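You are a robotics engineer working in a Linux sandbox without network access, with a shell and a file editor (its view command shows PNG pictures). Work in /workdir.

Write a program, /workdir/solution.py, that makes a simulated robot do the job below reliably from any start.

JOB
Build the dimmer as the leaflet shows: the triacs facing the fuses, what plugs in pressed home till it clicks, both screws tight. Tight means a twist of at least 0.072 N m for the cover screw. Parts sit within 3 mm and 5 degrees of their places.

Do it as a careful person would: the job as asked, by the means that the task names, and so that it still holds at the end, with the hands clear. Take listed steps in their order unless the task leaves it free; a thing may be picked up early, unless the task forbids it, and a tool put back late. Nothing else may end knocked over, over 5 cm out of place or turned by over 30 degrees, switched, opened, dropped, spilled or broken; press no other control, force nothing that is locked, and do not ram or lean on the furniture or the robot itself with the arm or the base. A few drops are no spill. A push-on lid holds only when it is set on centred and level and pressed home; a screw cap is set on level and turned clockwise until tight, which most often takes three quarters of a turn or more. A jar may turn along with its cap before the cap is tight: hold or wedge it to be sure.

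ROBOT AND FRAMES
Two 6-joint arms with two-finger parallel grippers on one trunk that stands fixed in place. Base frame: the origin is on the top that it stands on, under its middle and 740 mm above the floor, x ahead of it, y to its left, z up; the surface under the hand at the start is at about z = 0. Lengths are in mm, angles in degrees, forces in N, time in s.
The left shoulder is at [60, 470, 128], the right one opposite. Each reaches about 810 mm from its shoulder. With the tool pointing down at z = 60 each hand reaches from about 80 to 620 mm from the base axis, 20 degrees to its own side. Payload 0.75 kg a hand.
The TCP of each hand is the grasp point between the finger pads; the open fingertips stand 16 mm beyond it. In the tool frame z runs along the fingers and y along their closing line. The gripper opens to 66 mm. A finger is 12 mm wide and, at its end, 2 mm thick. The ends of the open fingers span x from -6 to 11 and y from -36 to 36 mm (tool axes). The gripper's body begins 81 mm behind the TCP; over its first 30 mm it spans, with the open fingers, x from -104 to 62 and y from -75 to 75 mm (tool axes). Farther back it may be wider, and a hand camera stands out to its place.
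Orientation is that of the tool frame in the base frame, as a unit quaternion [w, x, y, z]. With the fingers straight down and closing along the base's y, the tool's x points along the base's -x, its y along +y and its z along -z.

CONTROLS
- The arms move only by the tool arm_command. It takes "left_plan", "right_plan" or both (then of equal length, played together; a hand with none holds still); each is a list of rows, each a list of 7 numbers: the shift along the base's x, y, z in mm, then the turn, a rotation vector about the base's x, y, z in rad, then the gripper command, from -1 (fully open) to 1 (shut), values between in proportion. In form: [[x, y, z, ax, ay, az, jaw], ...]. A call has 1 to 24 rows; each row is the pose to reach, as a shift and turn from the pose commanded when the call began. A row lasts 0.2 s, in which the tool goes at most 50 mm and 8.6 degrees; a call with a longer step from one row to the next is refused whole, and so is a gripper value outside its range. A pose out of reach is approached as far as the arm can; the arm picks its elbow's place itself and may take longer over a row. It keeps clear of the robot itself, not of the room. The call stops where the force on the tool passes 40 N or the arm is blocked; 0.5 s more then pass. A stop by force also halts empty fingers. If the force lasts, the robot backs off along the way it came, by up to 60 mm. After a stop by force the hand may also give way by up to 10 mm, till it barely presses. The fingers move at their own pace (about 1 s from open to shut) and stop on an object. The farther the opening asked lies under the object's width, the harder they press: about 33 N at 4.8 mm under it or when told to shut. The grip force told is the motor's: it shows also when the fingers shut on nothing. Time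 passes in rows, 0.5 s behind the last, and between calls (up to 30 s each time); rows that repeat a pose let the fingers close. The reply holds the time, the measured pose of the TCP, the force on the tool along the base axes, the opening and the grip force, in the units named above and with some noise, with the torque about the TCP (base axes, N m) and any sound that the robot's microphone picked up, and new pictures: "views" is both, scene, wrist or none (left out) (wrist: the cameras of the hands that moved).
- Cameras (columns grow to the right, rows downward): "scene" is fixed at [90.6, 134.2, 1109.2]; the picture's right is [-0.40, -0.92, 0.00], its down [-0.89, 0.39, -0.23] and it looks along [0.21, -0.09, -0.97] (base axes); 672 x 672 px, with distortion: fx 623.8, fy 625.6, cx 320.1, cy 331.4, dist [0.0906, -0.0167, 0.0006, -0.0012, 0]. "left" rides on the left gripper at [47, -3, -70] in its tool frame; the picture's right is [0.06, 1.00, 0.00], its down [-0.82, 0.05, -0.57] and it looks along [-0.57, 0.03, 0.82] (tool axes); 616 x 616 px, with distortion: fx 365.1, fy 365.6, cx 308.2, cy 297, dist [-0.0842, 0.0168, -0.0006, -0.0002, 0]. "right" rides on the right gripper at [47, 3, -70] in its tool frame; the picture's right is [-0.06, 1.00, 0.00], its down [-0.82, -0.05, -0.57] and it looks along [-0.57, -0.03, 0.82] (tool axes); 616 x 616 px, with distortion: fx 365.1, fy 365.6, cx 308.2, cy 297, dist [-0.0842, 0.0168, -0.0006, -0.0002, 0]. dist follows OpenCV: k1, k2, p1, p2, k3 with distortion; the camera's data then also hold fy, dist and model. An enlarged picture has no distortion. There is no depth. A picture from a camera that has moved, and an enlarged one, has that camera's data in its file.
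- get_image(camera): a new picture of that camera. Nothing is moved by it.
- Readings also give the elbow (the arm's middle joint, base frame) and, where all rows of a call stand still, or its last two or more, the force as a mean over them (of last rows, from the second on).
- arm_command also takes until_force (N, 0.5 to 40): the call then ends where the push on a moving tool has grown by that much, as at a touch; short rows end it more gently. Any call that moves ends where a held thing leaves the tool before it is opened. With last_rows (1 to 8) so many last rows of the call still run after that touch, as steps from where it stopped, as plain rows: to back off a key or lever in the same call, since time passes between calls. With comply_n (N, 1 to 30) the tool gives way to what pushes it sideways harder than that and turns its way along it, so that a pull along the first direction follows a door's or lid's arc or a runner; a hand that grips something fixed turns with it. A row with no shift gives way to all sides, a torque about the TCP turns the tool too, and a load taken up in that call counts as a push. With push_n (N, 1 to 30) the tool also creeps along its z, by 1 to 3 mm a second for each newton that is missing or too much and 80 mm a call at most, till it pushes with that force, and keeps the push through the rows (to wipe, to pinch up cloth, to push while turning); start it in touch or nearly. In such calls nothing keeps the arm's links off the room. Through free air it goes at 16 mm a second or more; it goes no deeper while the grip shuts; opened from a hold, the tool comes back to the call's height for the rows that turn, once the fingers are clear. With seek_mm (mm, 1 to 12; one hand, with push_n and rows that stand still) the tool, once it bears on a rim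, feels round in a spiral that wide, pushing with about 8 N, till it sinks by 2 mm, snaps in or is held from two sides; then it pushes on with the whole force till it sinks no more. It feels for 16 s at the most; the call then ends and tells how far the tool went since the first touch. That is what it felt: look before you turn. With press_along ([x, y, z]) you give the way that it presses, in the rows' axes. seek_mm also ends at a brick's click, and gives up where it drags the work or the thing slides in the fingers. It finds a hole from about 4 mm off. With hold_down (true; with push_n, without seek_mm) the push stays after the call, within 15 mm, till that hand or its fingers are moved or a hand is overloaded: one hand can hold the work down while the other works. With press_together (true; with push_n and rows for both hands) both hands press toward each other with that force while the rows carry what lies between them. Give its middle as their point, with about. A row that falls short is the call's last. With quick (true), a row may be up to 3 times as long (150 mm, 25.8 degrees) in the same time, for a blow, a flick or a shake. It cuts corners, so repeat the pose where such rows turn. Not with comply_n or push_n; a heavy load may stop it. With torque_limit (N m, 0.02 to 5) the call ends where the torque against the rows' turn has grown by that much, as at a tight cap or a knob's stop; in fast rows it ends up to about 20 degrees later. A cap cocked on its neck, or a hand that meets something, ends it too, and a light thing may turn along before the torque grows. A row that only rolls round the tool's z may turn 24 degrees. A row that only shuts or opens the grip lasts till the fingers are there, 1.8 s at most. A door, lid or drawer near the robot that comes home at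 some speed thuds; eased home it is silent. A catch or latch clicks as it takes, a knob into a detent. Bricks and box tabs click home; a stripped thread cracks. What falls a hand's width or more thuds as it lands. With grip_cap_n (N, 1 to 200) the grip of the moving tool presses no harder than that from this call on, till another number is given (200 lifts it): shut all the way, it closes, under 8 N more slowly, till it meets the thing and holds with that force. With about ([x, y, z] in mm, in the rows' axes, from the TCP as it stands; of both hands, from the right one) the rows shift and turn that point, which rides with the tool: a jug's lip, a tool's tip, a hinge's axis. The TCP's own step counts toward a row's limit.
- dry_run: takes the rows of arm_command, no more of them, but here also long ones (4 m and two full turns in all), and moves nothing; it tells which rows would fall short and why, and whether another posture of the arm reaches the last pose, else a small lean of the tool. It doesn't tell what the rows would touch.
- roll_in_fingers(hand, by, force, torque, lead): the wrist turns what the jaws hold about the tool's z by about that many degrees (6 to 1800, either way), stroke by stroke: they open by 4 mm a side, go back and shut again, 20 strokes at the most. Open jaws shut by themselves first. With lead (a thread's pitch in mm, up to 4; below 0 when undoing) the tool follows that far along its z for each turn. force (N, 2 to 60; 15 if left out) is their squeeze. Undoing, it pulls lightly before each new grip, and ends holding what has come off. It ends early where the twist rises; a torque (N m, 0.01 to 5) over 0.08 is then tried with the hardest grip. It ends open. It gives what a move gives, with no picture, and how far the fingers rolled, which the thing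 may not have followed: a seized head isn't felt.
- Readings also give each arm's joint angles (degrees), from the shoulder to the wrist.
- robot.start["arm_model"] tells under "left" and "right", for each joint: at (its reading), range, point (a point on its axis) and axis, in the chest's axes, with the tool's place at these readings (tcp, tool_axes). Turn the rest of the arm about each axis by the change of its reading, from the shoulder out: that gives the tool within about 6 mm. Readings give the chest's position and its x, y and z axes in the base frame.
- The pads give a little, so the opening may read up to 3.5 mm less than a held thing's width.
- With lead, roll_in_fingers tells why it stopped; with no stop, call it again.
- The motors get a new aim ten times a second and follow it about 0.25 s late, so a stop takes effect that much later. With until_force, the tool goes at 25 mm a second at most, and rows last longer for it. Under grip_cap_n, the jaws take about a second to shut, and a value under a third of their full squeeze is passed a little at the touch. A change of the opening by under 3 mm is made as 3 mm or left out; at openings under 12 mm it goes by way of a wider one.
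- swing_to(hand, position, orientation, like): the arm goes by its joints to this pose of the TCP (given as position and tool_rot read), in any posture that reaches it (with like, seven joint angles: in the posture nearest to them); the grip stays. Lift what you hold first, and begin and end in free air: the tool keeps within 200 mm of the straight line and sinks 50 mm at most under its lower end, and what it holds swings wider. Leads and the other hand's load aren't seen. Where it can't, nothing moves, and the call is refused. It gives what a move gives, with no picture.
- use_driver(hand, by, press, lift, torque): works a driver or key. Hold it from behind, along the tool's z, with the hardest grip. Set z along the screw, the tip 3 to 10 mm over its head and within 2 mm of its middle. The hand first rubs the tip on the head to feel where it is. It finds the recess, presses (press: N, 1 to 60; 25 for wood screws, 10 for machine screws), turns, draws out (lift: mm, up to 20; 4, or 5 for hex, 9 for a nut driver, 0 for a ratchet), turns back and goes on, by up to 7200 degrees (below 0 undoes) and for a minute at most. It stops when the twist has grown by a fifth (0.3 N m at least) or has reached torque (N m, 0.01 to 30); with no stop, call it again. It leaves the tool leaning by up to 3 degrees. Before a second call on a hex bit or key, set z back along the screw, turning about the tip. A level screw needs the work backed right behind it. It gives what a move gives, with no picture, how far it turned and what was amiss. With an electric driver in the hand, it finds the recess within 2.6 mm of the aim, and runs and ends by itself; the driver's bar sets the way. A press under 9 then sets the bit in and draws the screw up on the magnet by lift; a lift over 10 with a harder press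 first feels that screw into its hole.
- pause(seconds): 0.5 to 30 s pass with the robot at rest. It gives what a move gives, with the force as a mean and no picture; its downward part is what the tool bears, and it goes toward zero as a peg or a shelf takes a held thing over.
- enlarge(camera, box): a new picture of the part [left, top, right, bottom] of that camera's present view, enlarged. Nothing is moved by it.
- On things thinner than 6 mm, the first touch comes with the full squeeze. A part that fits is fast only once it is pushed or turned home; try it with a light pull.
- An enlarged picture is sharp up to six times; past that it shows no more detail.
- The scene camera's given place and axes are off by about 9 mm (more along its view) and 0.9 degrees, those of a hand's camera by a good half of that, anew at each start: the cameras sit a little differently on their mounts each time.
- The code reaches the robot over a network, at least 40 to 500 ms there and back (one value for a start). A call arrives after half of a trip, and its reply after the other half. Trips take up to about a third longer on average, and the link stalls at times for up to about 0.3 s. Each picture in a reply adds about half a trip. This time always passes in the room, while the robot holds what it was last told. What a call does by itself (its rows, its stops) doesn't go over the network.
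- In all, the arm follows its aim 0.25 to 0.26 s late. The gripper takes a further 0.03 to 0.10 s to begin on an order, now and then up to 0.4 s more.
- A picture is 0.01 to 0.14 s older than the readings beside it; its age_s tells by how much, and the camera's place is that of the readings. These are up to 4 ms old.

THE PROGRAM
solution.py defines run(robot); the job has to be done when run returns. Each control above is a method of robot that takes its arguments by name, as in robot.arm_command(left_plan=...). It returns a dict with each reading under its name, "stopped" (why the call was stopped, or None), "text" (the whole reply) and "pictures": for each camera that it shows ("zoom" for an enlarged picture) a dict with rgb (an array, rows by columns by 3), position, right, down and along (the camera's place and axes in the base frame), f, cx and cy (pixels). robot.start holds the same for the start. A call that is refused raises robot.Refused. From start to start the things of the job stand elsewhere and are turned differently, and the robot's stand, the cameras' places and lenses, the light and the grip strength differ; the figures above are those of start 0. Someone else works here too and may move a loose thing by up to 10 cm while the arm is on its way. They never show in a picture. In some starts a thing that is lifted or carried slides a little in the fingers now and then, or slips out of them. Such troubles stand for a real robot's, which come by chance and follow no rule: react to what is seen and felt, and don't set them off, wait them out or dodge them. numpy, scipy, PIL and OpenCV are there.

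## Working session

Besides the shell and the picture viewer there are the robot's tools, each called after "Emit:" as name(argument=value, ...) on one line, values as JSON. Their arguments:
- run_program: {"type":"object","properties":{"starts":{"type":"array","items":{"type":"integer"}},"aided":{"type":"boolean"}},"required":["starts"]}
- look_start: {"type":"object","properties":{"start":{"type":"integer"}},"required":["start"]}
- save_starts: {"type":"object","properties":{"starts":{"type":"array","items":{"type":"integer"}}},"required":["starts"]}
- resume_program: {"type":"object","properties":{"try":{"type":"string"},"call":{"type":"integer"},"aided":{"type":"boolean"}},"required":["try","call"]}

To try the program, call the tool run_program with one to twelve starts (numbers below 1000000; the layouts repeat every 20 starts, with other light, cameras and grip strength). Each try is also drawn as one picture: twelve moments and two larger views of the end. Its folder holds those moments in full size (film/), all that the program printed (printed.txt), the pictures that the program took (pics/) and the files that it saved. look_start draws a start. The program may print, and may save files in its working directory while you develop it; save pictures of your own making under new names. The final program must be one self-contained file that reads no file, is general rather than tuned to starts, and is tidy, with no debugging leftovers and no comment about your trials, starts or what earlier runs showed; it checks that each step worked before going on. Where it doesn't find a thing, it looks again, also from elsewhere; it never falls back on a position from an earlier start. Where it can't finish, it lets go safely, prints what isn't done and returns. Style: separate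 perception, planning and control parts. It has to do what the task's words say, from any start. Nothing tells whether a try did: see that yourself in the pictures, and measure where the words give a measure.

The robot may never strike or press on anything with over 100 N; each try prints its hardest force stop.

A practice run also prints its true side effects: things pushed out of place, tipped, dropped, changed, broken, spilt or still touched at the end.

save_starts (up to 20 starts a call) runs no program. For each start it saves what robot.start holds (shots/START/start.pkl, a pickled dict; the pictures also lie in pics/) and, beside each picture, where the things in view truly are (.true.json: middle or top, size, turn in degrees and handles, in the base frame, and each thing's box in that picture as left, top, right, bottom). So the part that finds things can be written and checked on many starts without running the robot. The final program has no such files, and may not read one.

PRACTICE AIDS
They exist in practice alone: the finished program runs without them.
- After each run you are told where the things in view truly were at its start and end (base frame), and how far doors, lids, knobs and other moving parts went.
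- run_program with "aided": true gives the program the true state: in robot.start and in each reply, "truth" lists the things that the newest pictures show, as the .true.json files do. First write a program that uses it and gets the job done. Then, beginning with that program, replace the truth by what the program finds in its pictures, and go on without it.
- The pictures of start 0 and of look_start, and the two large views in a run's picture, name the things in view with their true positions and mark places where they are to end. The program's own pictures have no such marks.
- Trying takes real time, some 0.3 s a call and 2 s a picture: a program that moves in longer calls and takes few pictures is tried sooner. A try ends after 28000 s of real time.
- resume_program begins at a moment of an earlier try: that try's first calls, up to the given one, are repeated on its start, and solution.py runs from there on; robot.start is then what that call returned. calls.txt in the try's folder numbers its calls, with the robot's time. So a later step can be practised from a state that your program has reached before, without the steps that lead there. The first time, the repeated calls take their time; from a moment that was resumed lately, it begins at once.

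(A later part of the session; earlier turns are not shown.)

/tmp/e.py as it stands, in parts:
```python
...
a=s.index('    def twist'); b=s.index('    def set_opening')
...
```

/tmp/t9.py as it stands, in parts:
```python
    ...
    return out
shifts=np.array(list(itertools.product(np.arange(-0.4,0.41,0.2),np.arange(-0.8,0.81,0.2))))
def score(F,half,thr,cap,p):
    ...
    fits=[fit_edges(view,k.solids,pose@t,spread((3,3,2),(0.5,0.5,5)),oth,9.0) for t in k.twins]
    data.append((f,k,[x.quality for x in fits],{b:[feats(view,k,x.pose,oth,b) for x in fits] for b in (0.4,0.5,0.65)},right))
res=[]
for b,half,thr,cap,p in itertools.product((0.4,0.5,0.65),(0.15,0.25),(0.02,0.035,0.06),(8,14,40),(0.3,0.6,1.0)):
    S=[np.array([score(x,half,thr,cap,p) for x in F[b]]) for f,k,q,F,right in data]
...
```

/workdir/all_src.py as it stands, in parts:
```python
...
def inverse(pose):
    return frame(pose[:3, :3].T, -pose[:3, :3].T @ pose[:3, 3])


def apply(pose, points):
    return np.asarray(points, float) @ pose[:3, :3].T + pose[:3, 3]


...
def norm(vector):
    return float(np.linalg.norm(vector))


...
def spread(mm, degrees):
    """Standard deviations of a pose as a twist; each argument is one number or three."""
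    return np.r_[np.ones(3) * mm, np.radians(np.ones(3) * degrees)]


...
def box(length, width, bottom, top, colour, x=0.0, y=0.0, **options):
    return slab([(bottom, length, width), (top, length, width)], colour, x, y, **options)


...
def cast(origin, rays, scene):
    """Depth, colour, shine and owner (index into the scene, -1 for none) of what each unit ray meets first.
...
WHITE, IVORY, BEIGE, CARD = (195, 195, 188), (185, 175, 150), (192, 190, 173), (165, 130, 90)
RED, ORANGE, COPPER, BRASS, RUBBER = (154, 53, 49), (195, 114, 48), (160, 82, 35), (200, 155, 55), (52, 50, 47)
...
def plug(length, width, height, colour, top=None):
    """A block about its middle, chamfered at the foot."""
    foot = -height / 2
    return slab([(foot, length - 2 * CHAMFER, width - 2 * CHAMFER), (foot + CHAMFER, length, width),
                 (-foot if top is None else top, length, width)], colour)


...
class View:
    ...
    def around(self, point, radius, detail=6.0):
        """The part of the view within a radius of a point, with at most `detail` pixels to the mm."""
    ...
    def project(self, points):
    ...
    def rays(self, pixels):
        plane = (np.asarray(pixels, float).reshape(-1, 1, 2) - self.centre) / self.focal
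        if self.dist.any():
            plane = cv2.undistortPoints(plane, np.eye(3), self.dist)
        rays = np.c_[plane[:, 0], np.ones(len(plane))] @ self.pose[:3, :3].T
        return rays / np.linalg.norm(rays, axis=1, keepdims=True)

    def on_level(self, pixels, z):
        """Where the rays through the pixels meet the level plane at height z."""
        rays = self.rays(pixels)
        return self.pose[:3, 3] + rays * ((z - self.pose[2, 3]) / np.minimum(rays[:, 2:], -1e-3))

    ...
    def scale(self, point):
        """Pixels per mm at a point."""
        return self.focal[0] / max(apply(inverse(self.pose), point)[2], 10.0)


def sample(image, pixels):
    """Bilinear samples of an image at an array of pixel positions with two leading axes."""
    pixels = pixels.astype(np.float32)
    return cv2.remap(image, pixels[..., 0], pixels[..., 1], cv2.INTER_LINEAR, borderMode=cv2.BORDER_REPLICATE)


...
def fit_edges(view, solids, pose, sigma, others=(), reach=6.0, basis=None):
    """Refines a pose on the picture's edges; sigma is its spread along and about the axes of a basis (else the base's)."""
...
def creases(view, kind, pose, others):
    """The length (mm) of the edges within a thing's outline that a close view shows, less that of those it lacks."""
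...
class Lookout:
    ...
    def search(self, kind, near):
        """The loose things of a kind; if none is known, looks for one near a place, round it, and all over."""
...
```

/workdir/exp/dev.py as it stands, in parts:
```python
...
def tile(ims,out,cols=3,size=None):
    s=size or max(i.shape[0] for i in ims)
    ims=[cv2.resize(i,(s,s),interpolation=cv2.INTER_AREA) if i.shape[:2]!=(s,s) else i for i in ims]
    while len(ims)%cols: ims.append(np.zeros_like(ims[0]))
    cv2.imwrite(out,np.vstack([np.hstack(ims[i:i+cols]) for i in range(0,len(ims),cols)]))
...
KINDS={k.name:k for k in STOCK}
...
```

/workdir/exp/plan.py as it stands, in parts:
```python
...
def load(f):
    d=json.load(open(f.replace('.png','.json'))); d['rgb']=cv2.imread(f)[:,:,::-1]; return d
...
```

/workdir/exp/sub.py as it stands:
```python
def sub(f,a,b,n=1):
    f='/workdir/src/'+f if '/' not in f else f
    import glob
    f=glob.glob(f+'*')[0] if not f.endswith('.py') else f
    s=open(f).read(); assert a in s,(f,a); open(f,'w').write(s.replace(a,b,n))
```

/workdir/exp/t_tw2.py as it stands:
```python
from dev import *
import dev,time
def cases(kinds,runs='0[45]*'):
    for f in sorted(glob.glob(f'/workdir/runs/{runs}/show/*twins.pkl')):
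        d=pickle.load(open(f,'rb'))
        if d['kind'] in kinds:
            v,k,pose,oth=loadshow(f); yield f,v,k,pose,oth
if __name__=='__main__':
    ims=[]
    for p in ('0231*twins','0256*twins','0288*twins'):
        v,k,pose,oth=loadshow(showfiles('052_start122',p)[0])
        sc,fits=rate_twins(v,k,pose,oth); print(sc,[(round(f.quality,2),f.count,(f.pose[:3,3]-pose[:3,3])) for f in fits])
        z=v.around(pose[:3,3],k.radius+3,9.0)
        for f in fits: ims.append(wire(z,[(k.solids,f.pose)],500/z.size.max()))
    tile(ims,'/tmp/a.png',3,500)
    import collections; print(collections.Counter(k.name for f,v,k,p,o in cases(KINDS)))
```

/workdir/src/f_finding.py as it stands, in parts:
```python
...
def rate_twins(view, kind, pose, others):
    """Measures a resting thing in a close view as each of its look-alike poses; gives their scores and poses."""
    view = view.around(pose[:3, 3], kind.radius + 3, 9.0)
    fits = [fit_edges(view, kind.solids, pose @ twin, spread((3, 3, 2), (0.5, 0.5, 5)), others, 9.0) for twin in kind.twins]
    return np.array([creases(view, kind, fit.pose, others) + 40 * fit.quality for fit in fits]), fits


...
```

```bash
cd /workdir && ./py - <<'EOF'
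s=open('/tmp/t9.py').read()
s=s.replace("shifts=np.array(list(itertools.product(np.arange(-0.4,0.41,0.2),np.arange(-0.8,0.81,0.2))))","shifts=np.zeros((1,2))")
s=s.replace("(0.4,0.5,0.65)","(0.5,0.65)").replace("(0.15,0.25),(0.02","(0.25,0.35,0.45),(0.02").replace("res[:8]","res[:5]+[r for r in res if r[1]==(0.65,0.35,0.035,40,1.0,15)]")
open('/tmp/t9.py','w').write(s)
EOF
for c in 0.8 0.9; do sed -i "s/^CHAMFER = .*/CHAMFER = $c/" src/c_models.py; echo $c; ./py /tmp/t9.py 2>/dev/null; done
```

```text
0.8
0.2866250245917765 (0.5, 0.45, 0.035, 40, 1.0, 0) 19.55 [(-17.7, '1080509', 'tri'), (-1.1, '1050363', 'tri'), (-0.6, '1140192', 'cap'), (-0.6, '1150232', 'cap'), (-0.4, '1010524', 'tri'), (-0.2, '1080192', 'cap'), (0.6, '1140155', 'cap')]
0.2860279362581153 (0.5, 0.45, 0.035, 40, 1.0, 15) 19.549999999999997 [(-21.0, '1080509', 'tri'), (-4.3, '1050363', 'tri'), (-2.6, '1140192', 'cap'), (-0.6, '1080192', 'cap'), (0.3, '1140155', 'cap'), (0.3, '1150199', 'cap'), (0.9, '1150232', 'cap')]
0.28564964447317387 (0.5, 0.45, 0.035, 40, 0.6, 0) 11.9 [(-10.2, '1080509', 'tri'), (-3.9, '1010524', 'tri'), (-0.6, '1140192', 'cap'), (-0.6, '1150232', 'cap'), (-0.2, '1080192', 'cap'), (0.6, '1140155', 'cap'), (0.6, '1150199', 'cap')]
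0.2851825293350717 (0.5, 0.45, 0.035, 40, 0.6, 15) 11.8 [(-13.4, '1080509', 'tri'), (-2.6, '1140192', 'cap'), (-1.2, '1050363', 'tri'), (-0.6, '1080192', 'cap'), (-0.5, '1010524', 'tri'), (0.3, '1140155', 'cap'), (0.3, '1150199', 'cap')]
0.284986086265156 (0.5, 0.45, 0.035, 40, 1.0, 30) 19.35 [(-24.2, '1080509', 'tri'), (-7.6, '1050363', 'tri'), (-4.6, '1140192', 'cap'), (-1.0, '1080192', 'cap'), (-0.1, '1140155', 'cap'), (0.1, '1150199', 'cap'), (2.5, '1150232', 'cap')]
0.2758898944193061 (0.65, 0.35, 0.035, 40, 1.0, 15) 17.85 [(-20.6, '1080509', 'tri'), (-13.9, '1190279', 'rel'), (-13.3, '1140155', 'cap'), (-12.1, '1150199', 'cap'), (-8.9, '1050405', 'tri'), (-3.5, '1020403', 'tri'), (0.8, '1010419', 'tri')]
0.9
0.28960720130932893 (0.5, 0.45, 0.035, 40, 0.3, 15) 9.399999999999999 [(-2.8, '1140192', 'cap'), (-1.9, '1080509', 'tri'), (-1.2, '1150321', 'tri'), (0.3, '1140155', 'cap'), (0.4, '1150199', 'cap'), (0.6, '1150232', 'cap'), (1.1, '1080363', 'rel')]
0.28941821716189947 (0.5, 0.45, 0.035, 40, 0.6, 0) 13.850000000000001 [(-4.6, '1080509', 'tri'), (-0.8, '1150232', 'cap'), (-0.4, '1140192', 'cap'), (-0.2, '1150321', 'tri'), (0.2, '1080363', 'rel'), (0.6, '1140155', 'cap'), (0.8, '1150199', 'cap')]
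0.2894181459566075 (0.5, 0.45, 0.035, 40, 0.6, 15) 15.6 [(-7.6, '1080509', 'tri'), (-2.8, '1140192', 'cap'), (0.3, '1050363', 'tri'), (0.3, '1140155', 'cap'), (0.4, '1150199', 'cap'), (0.6, '1150232', 'cap'), (1.1, '1080363', 'rel')]
0.28939816660023915 (0.5, 0.45, 0.035, 40, 1.0, 0) 19.3 [(-12.1, '1080509', 'tri'), (-0.8, '1150232', 'cap'), (-0.4, '1140192', 'cap'), (0.2, '1080363', 'rel'), (0.6, '1140155', 'cap'), (0.8, '1150199', 'cap'), (1.1, '1050363', 'tri')]
0.28867479055597867 (0.5, 0.45, 0.035, 40, 0.3, 30) 10.100000000000001 [(-5.2, '1140192', 'cap'), (-4.9, '1080509', 'tri'), (-1.2, '1050363', 'tri'), (-0.0, '1140155', 'cap'), (0.1, '1150199', 'cap'), (1.6, '1150321', 'tri'), (2.0, '1150232', 'cap')]
0.27289971808296415 (0.65, 0.35, 0.035, 40, 1.0, 15) 19.1 [(-17.9, '1080509', 'tri'), (-13.7, '1010524', 'tri'), (-12.9, '1080363', 'rel'), (-6.6, '1020261', 'cap'), (-3.9, '1220256', 'cap'), (-3.2, '1140192', 'cap'), (-2.3, '1020403', 'tri')]
```

```bash
cd /workdir && cp bak/src_0300/f_finding.py src/ && sed -i "s/^CHAMFER = .*/CHAMFER = 0.85/" src/c_models.py && ./py - <<'EOF'
from sub import sub
sub('f_','pixels - 0.65 * scale * normals, pixels + 0.65 * scale * normals','pixels - 0.5 * scale * normals, pixels + 0.5 * scale * normals')
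sub('f_','np.linspace(-0.6, 0.6, 13)','np.linspace(-0.7, 0.7, 15)')
sub('f_','+ 40 * fit.quality','+ 10 * fit.quality')
EOF
cat > /tmp/t8.py <<'EOF'
from t_tw2 import *
import re,collections
ms=collections.defaultdict(list); ims=[]
for f,v,k,pose,oth in cases(KINDS):
    if re.search('122/show/0(271|347|304)',f): continue
    right=1 if re.search('122/show/0(231|256|288)|102/show/0261',f) else 0
    sc,fits=rate_twins(v,k,pose,v.fingers); m=round(float(sc[right]-np.delete(sc,right).max()),1)
    ms[k.name,abs(pose[2,2])>0.9].append((m,f[23:26]+f[-19:-14]))
    if m<8 or (m<20 and abs(pose[2,2])>0.9):
        z=v.around(pose[:3,3],k.radius+2,20); im=cv2.resize(np.clip(z.rgb[:,:,::-1]*1.5,0,255).astype(np.uint8),(300,300))
        for e in k.solids[0].points:
            if e[2]<k.solids[0].points[:,2].min()+.1: cv2.circle(im,tuple((z.project(apply(fits[right].pose,e))*300/z.size).astype(int)),2,(255,0,255),-1)
        cv2.putText(im,f'{m} {ms[k.name,abs(pose[2,2])>0.9][-1][1]}',(3,15),0,.5,(0,255,255)); ims.append(im)
for k,v in ms.items(): print(k,len(v),sorted(v)[:6])
tile(ims[:20],'/tmp/a.png',5,300)
EOF
./py /tmp/t8.py
```

```text
('capacitor', np.False_) 43 [(-3.1, '114/0192'), (-0.7, '115/0232'), (-0.6, '108/0192'), (0.6, '115/0199'), (1.1, '114/0155'), (18.6, '101/0309')]
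('capacitor', np.True_) 34 [(14.2, '102/0275'), (29.7, '109/0235'), (32.4, '103/0224'), (32.5, '108/0264'), (33.3, '107/0192'), (33.8, '114/0235')]
('relay', np.False_) 26 [(18.0, '109/0273'), (23.5, '102/0330'), (25.4, '103/0242'), (25.7, '109/0288'), (27.4, '108/0397'), (28.1, '122/0458')]
('relay', np.True_) 17 [(13.1, '101/0366'), (14.4, '109/0304'), (15.1, '105/0310'), (15.3, '108/0413'), (16.3, '102/0363'), (16.9, '107/0287')]
('triac', np.False_) 41 [(54.6, '101/0386'), (117.9, '108/0438'), (123.5, '107/0341'), (130.9, '117/0431'), (132.4, '104/0324'), (142.0, '119/0317')]
('triac', np.True_) 32 [(-37.7, '108/0509'), (4.5, '102/0403'), (5.8, '102/0446'), (6.8, '105/0363'), (19.3, '115/0321'), (21.8, '101/0419')]
('terminal block', np.False_) 37 [(95.0, '115/0406'), (112.1, '108/0538'), (120.1, '103/0504'), (122.5, '117/0521'), (123.7, '114/0386'), (132.6, '115/0451')]
('terminal block', np.True_) 30 [(75.8, '102/0523'), (81.4, '109/0447'), (82.5, '102/0487'), (86.5, '119/0443'), (88.3, '101/0601'), (88.5, '107/0415')]
```

View /tmp/a.png

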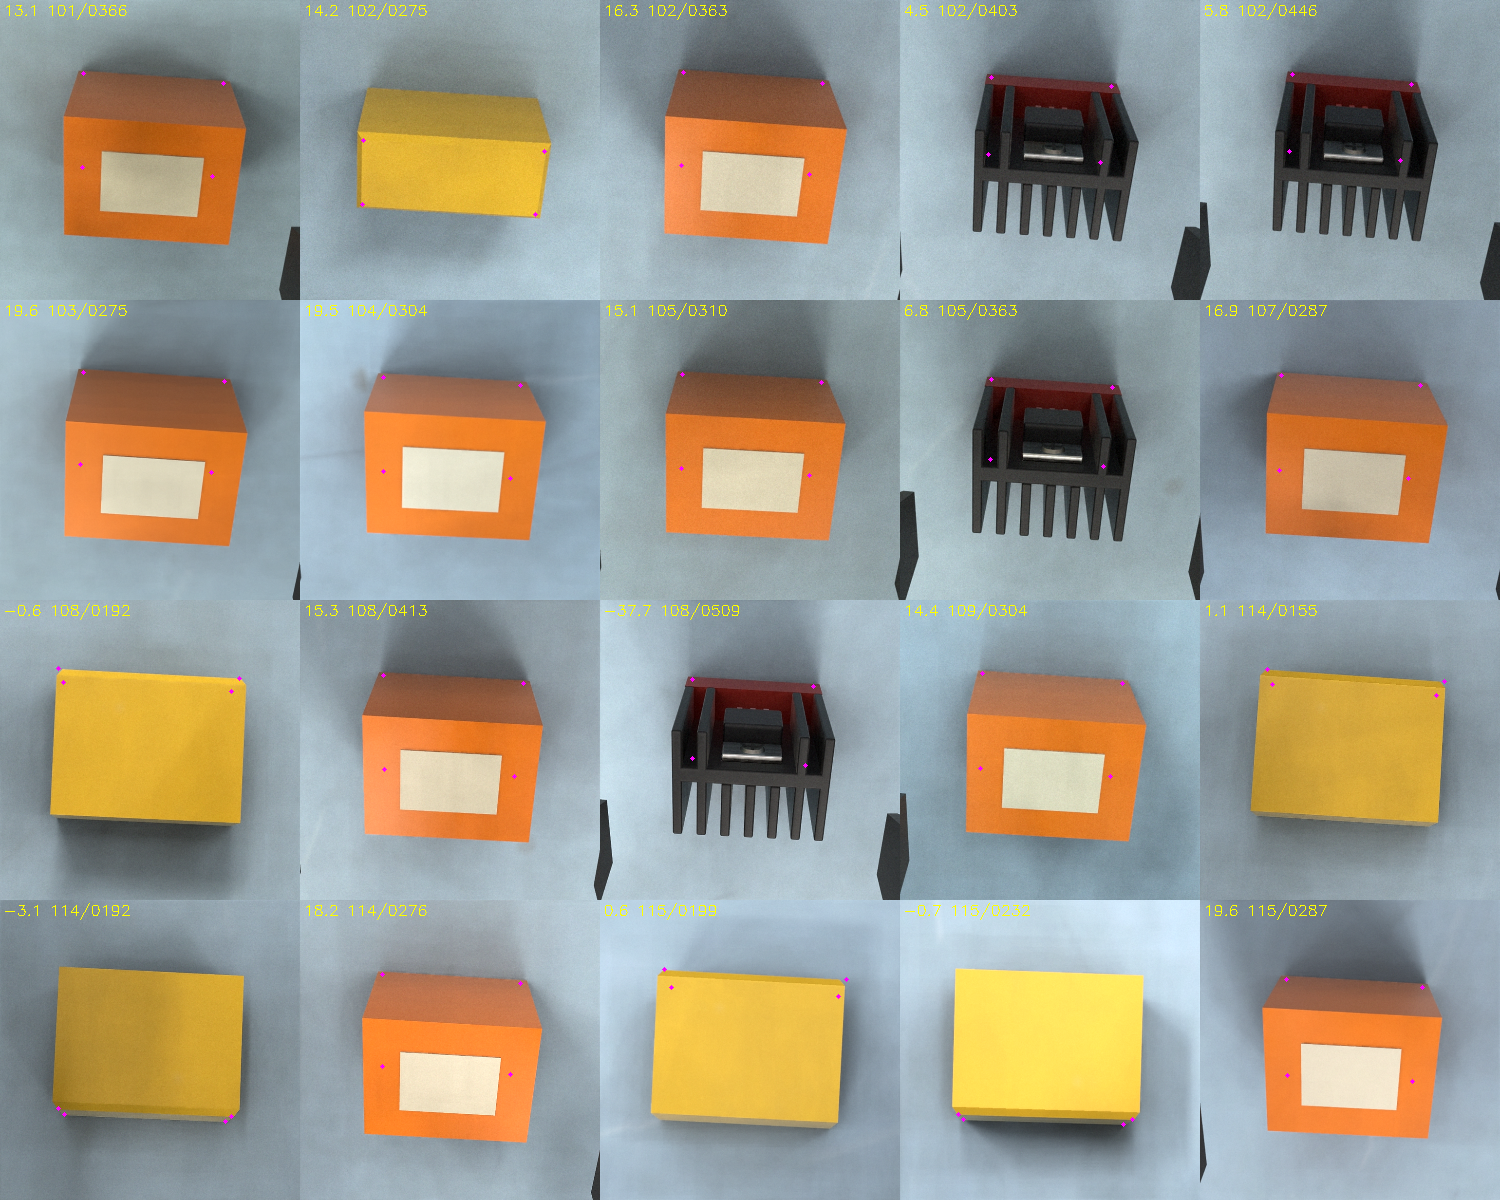

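```bash
cd /workdir && sed -n 1,112p src/f_finding.py; sed -n '/^def cast/,$p' src/b_solids.py
```

```text
# ======================================================================================
# Perception, part 2: finding things on the table
# ======================================================================================

WORK_AREA = np.array([[-20.0, -380.0], [660.0, 640.0]])


def balanced(view):
    """The view with its colour cast and uneven light taken out, judged by the table top."""
    shrink = min(1.0, 0.25 / view.scale(view.on_level(view.size / 2, 0.0)[0]))
    tones = tone(cv2.resize(view.rgb, None, fx=shrink, fy=shrink, interpolation=cv2.INTER_AREA))
    light, hue = tones.mean(2), np.dstack([tones @ WARMTH, tones @ (-0.5, 1.0, -0.5)])
    plausible = (light > 4.1) & (np.abs(hue - (-0.22, 0.02)) < (0.2, 0.07)).all(2)
    if plausible.mean() < 0.03:
        return view
    edges = [np.arange(-0.45, 0.0, 0.01), np.arange(-0.06, 0.1, 0.01)]
    votes = cv2.GaussianBlur(np.histogram2d(*hue[plausible].T, edges)[0], (0, 0), 2.0)
    usual = np.array([edge[k] for edge, k in zip(edges, np.unravel_index(votes.argmax(), votes.shape))])
    expected, table = usual, np.median(tones[plausible], axis=0)
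    for _ in range(4):
        bare = (plausible & (np.abs(hue - expected) < (0.05, 0.03)).all(2) & (light > table.mean(-1) - 0.25))
        weight = cv2.GaussianBlur(bare.astype(np.float32), (0, 0), 12)[..., None] + 1e-3
        table = (cv2.GaussianBlur(tones * bare[..., None], (0, 0), 12) + 1e-3 * table) / weight
        expected = np.dstack([table @ WARMTH, table @ (-0.5, 1.0, -0.5)])
    gain = cv2.resize(np.float32(TABLE / (np.exp(table) - 18.0)), view.size)
    return view.remade(cv2.multiply(view.rgb, gain, dtype=cv2.CV_8U), view.focal, view.centre)


def mismatch(rgb, colour, dimmest=0.45, brightest=1.35):
    """How unlike a colour the pixels are, allowing for light and shade."""
    colour, ones = np.asarray(colour, np.float32), np.ones(3, np.float32)
    gain = np.float32(np.clip((rgb @ ones) / (colour @ ones), dimmest, brightest))
    return np.sqrt((tone(rgb) - tone(colour * gain[..., None])) ** 2 @ ones)


def shows(rgb, colour, shiny=False):
    """Which pixels of a balanced picture show this colour rather than the table."""
    dark = np.sum(colour, axis=-1) < 110
    vivid = np.minimum(np.ptp(tone(colour), axis=-1) / 0.8, 1.0)
    dimmest = np.where(dark, 0.0, np.where(shiny, 0.25, 0.5 - 0.15 * vivid))
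    unlike = np.minimum(*(mismatch(rgb, np.add(colour, glare * vivid[..., None] ** 2), dimmest, np.where(dark | shiny, 2.0, 1.5))
                          for glare in (0, 18)))
    return unlike < np.minimum(0.17 + 0.13 * vivid, mismatch(rgb, TABLE, 0.35) + 0.1 * dark)


def coverage(view, kind, pose, others):
    """How well a thing's colours fill its outline at a pose, with bare table around it (0 to 1)."""
    pixels = view.project(apply(pose, kind.corners))
    low, high = pixels.min(0), pixels.max(0)
    rim = min(norm(high - low) / 7, 8 * view.scale(pose[:3, 3]))
    grid = np.stack(np.meshgrid(*np.linspace(low - rim, high + rim, 36).T), -1)
    rays = view.rays(grid)
    _, colour, shiny, owner = cast(view.pose[:3, 3], rays, [(kind.solids, pose), *others])
    seen, framed = sample(view.rgb, grid).reshape(-1, 3), view.contains(grid).ravel()
    own, bare = (owner == 0) & framed, (owner < 0) & framed
    spilt = (mismatch(seen[bare], TABLE, 0.3) > 0.13).sum()
    filled = shows(seen[own], colour[own], shiny[own])
    if kind is SCREW:
        _, behind, _, ground = cast(view.pose[:3, 3], rays[own], others)
        filled &= (ground < 0) | (mismatch(seen[own], behind, 0.65, np.where(behind.sum(1) < 110, 1.7, 1.35)) > 0.13)
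    return filled.sum() / max(own.sum() + 0.6 * spilt, 120)


def exposure(view, kind, pose, others):
    """The share of a thing that is within the picture and not hidden."""
    eye, points = view.pose[:3, 3], apply(pose, kind.skin[::len(kind.skin) // 40 + 1])
    framed = view.contains(view.project(points), 3) & (apply(inverse(view.pose), points)[:, 2] > 0)
    if not framed.any():
        return 0.0
    distance = np.linalg.norm(points[framed] - eye, axis=1)
    return (cast(eye, (points[framed] - eye) / distance[:, None], others)[0] > distance - 3).sum() / len(points)


def colour_spots(view, colour, breadth):
    """Rays to the middles of the patches of a colour that have about a breadth, and how well each matches it."""
    small = view.around(view.on_level(view.size / 2, 0.0)[0], 1e4, 24.0 / breadth)
    mask = np.uint8(shows(small.rgb, colour, colour == STEEL))
    if colour == GREY:
        mask[mismatch(small.rgb, GREY, 0.7) > mismatch(small.rgb, BEIGE, 0.3)] = 0
    for shape, pose in view.fingers:
        for solid in shape:
            cv2.fillConvexPoly(mask, cv2.convexHull(np.int32(small.project(apply(pose, solid.points)))), 0)
    mask = cv2.morphologyEx(mask, cv2.MORPH_OPEN, np.ones((3, 3), np.uint8))
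    mask = cv2.morphologyEx(mask, cv2.MORPH_CLOSE, cv2.getStructuringElement(cv2.MORPH_ELLIPSE, (9, 9)))
    _, _, stats, middles = cv2.connectedComponentsWithStats(mask)
    scales = np.array([small.scale(point) for point in small.on_level(middles, 0.0)])
    match = 1 - np.abs(np.log2(np.sqrt(stats[:, cv2.CC_STAT_AREA]) / (scales * breadth)))
    match[0] = 0.0
    return small.rays(middles)[match > 0], match[match > 0]


RESTING = spread((6, 6, 0.1), (0.15, 0.15, 10))


def swung(poses, angles):
    return [frame(rot_z(angle)[:3, :3] @ pose[:3, :3], pose[:3, 3]) for pose in poses for angle in angles]


def track(view, kind, guess, others, reach, swing=6.0, sigma=RESTING, drop=0.0):
    """Measures a resting thing that is within `reach` mm of a guess (and `drop` mm in height)."""
    view = view.around(guess[:3, 3], kind.radius + reach)
    pose, step, scale = guess, reach / 4, view.scale(guess[:3, 3])
    if kind.turns == 0 and abs(guess[2, 2]) > 0.9:
        swing, sigma = 0.0, np.r_[sigma[:5], 1e-3]
    while True:
        trials = swung(slides(pose, np.eye(3), 4 * step, step), np.unique(np.linspace(-swing, swing, 5)))
        trials = [moved(trial, height * UP) for trial in trials for height in np.unique(np.linspace(-drop, drop, 3))]
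        pose, _ = search_edges(view, kind.solids, pose, trials, max(1.5, 0.8 * step * scale), others)
        if step * scale < 3.0:
            return fit_edges(view, kind.solids, pose, sigma, others, 4.0)
        step, swing, drop = step / 3, swing / 2, drop / 2

def cast(origin, rays, scene):
    """Depth, colour, shine and owner (index into the scene, -1 for none) of what each unit ray meets first.

    The scene is a list of (shape, pose).
    """
    depth = np.full(len(rays), np.inf)
    colour = np.tile(np.array(TABLE, float), (len(rays), 1))
    shiny, owner = np.zeros(len(rays), bool), np.full(len(rays), -1)
    axis = unit(rays.sum(0))
    angle = math.acos(np.clip((rays @ axis).min(initial=1.0), -1, 1))
    for index, (solids, pose) in enumerate(scene):
        start, ways = apply(inverse(pose), origin), rays @ pose[:3, :3]
        for solid in solids.within(start, axis @ pose[:3, :3], angle):
            to_centre = solid.centre - start
            along = ways @ to_centre
            near = np.flatnonzero(to_centre @ to_centre - along ** 2 < solid.radius ** 2)
            if not len(near):
                continue
            height = solid.planes[:, :3] @ start + solid.planes[:, 3]
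            slope = ways[near] @ solid.planes[:, :3].T
            slope[np.abs(slope) < 1e-9] = 1e-9
            reach = -height / slope
            entries = np.where(slope < 0, reach, -np.inf)
            face = entries.argmax(1)
            enter = entries.max(1)
            hit = (enter < np.where(slope > 0, reach, np.inf).min(1)) & (enter > 0) & (enter < depth[near])
            rise = solid.planes[face[hit], :3] @ pose[2, :3]
            depth[near[hit]], shiny[near[hit]], owner[near[hit]] = enter[hit], solid.shiny, index
            colour[near[hit]] = solid.colour * (0.62 + 0.38 * np.clip(rise, -0.4, 1.0))[:, None]
    return depth, colour, shiny, owner
```

```bash
cd /workdir && cat > /tmp/t10.py <<'EOF'
from t_tw2 import *
import re,collections
# label position on the relay
for f,v,k,pose,oth in cases(['relay'],'052_start11[45]'):
    if pose[2,2]>0.9:
        m=(np.ptp(v.rgb.astype(int),axis=2)<45)&(v.rgb[...,0]>v.rgb[...,2]+8)&(v.rgb.min(2)>100)
        n,lab,st,c=cv2.connectedComponentsWithStats(np.uint8(m)); px=np.argwhere(lab==1+st[1:,4].argmax())[:,::-1].astype(float)
        q=apply(inverse(pose),v.on_level(px,apply(pose,(0,0,14.3))[2])); print(np.percentile(q,[0.5,99.5],axis=0).ravel(),np.median(v.rgb[m],axis=0),np.median(v.rgb[:40].reshape(-1,3),axis=0))
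EOF
./py /tmp/t10.py
```

```text
[-7.87 -4.94 14.26  7.86  4.91 14.34] [165. 155. 135.] [113. 122. 128.]
[-7.9  -4.95 14.27  7.9   4.98 14.33] [162. 154. 138.] [ 82.  91. 100.]
```

```bash
cd /workdir && ./py - <<'EOF'
from sub import sub
sub('c_','[plug(28, 20, 28, ORANGE)]','[plug(28, 20, 28, ORANGE), box(16, 10, 13.9, 14.3, WHITE, solid=False)]')
EOF
cat > /tmp/t10.py <<'EOF'
from t_tw2 import *
import re,collections
def patchiness(view,kind,pose,others,cap):
    grid=np.stack(np.meshgrid(*(np.arange(0,n,2.0) for n in view.size)),-1)
    tones=sample(view.tones(0.7),grid).reshape(-1,3)
    groups=np.unique(cast(view.pose[:3,3],view.rays(grid),[(kind.solids,pose),*others])[1].round(),axis=0,return_inverse=True)[1]
    return sum(np.minimum(np.linalg.norm(tones[groups==g]-np.median(tones[groups==g],axis=0),axis=1)**2,cap).sum() for g in np.unique(groups))*(2/view.scale(pose[:3,3]))**2/cap
ms=collections.defaultdict(list); data=[]
for f,v,k,pose,oth in cases(KINDS):
    if re.search('122/show/0(271|347|304)',f): continue
    right=1 if re.search('122/show/0(231|256|288)|102/show/0261',f) else 0
    view=v.around(pose[:3,3],k.radius+3,9.0); oth=v.fingers
    fits=[fit_edges(view,k.solids,pose@t,spread((3,3,2),(0.5,0.5,5)),oth,9.0) for t in k.twins]
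    cr=np.array([creases(view,k,x.pose,oth) for x in fits]); q=np.array([x.quality for x in fits])
    pa={cap:np.array([patchiness(view,k,x.pose,oth,cap) for x in fits]) for cap in (0.1,0.4,1.0)}
    data.append((f[23:26]+f[-19:-14],k.name,abs(pose[2,2])>0.9,right,cr,q,pa))
pickle.dump(data,open('/tmp/tw2.pkl','wb'))
EOF
cat > /tmp/t11.py <<'EOF'
import pickle,numpy as np,collections
data=pickle.load(open('/tmp/tw2.pkl','rb'))
for name,fn in [('q',lambda cr,q,pa:100*q),('p.1',lambda cr,q,pa:-pa[0.1]),('p.4',lambda cr,q,pa:-pa[0.4]),('p1',lambda cr,q,pa:-pa[1.0]),('cr',lambda cr,q,pa:cr),('cr+p',lambda cr,q,pa:cr-2*pa[0.4])]:
    ms=collections.defaultdict(list)
    for f,k,up,right,cr,q,pa in data:
        sc=fn(cr,q,pa); ms[k[:3],bool(up)].append(round(float(sc[right]-np.delete(sc,right).max())))
    print(name,{k:(sorted(v)[:4],int(np.median(v))) for k,v in ms.items()})
EOF
time ./py /tmp/t10.py; ./py /tmp/t11.py
```

```text
q {('cap', False): ([-15, -14, -13, -11], 5), ('cap', True): ([-6, -6, -2, -2], 0), ('rel', False): ([-29, -21, -11, -10], -1), ('rel', True): ([0, 1, 3, 4], 7), ('tri', False): ([-17, -17, -13, -13], -2), ('tri', True): ([-21, -20, 7, 8], 21), ('ter', False): ([6, 7, 8, 9], 18), ('ter', True): ([-1, 0, 1, 1], 4)}
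p.1 {('cap', False): ([-16, -13, -6, 0], 16), ('cap', True): ([-11, -10, -9, -8], -4), ('rel', False): ([-9, -8, -7, -3], 12), ('rel', True): ([75, 81, 184, 186], 199), ('tri', False): ([-94, -83, -71, -51], 26), ('tri', True): ([-77, -49, 24, 27], 51), ('ter', False): ([-33, -6, 13, 22], 57), ('ter', True): ([7, 9, 9, 10], 15)}
p.4 {('cap', False): ([-8, -8, -8, -6], 8), ('cap', True): ([-4, -4, -4, -3], -1), ('rel', False): ([-7, -4, -2, -1], 5), ('rel', True): ([66, 79, 184, 184], 189), ('tri', False): ([-61, -36, -33, -15], 67), ('tri', True): ([-65, -58, 37, 40], 62), ('ter', False): ([-27, 0, 40, 43], 61), ('ter', True): ([11, 11, 12, 13], 22)}
p1 {('cap', False): ([-7, -7, -5, -3], 3), ('cap', True): ([-2, -2, -2, -2], -1), ('rel', False): ([-5, -3, -2, -2], 3), ('rel', True): ([59, 62, 120, 131], 178), ('tri', False): ([-30, -12, -2, 0], 55), ('tri', True): ([-52, -51, 42, 42], 54), ('ter', False): ([-30, -4, 22, 32], 47), ('ter', True): ([7, 7, 8, 8], 12)}
cr {('cap', False): ([-2, -2, 0, 1], 48), ('cap', True): ([14, 30, 32, 33], 36), ('rel', False): ([22, 38, 50, 50], 54), ('rel', True): ([49, 51, 87, 87], 91), ('tri', False): ([54, 118, 122, 130], 220), ('tri', True): ([-36, 3, 4, 9], 57), ('ter', False): ([93, 110, 119, 120], 160), ('ter', True): ([76, 81, 82, 86], 91)}
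cr+p {('cap', False): ([-15, -15, 2, 4], 56), ('cap', True): ([18, 22, 26, 27], 33), ('rel', False): ([39, 44, 47, 49], 68), ('rel', True): ([182, 206, 460, 463], 469), ('tri', False): ([48, 127, 167, 222], 343), ('tri', True): ([-152, -122, 97, 110], 182), ('ter', False): ([39, 131, 199, 200], 288), ('ter', True): ([106, 106, 111, 114], 139)}
real	2m41.778s
user	4m51.398s
sys	0m7.045s
```

```bash
cd /workdir && ls && wc -l src/*.py && cat build && cat res && cat lg && ls runs 2>/dev/null | tail -30
```

```text
all_src.py
bak
build
cfg.json
exp
lg
mosaic.py
pics
py
res
runs
shots
solution.py
src
start0
   127 src/a_geometry.py
   137 src/b_solids.py
   214 src/c_models.py
    52 src/d_kinematics.py
   224 src/e_fitting.py
   260 src/f_finding.py
    54 src/g_calibration.py
   124 src/h_world.py
   348 src/i_planning.py
   214 src/j_arm.py
    99 src/k_looking.py
   219 src/l_skills.py
   116 src/m_screws.py
   166 src/n_job.py
  2354 total
#!/bin/bash
# ./build [experiment files...]  -> solution.py
cd /workdir; cat src/[a-z]_*.py "$@" > solution.py; python3 -m pyflakes solution.py 2>/dev/null; python3 -c "import ast;ast.parse(open('/workdir/solution.py').read())"
#!/bin/bash
# ./res RUNDIR CALL SEATS  -> cfg + build
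cd /workdir; echo "{\"ck\":\"$1/ck_$2.pkl\",\"seats\":[$3]}" > cfg.json; [ "$1" = - ] && echo "{\"seats\":[$3]}" > cfg.json; ./build exp/harness.py exp/${4:-go}.py
#!/bin/bash
# ./lg RUN [exclude-regex]
grep -vE "cand|    app${2:+|$2}" /workdir/runs/$1*/log.txt | sed -E 's/ +/ /g; s/\[ /[/g; s/ \]/]/g' | cut -c1-200
043_start8
043_start9
044_start0
045_start0
046_start0
047_start0
048_start0
049_start0
050_start101
050_start102
050_start103
050_start104
050_start105
050_start106
050_start107
050_start108
050_start109
050_start110
051_start0
052_start111
052_start112
052_start113
052_start114
052_start115
052_start116
052_start117
052_start118
052_start119
052_start122
053_start11
```

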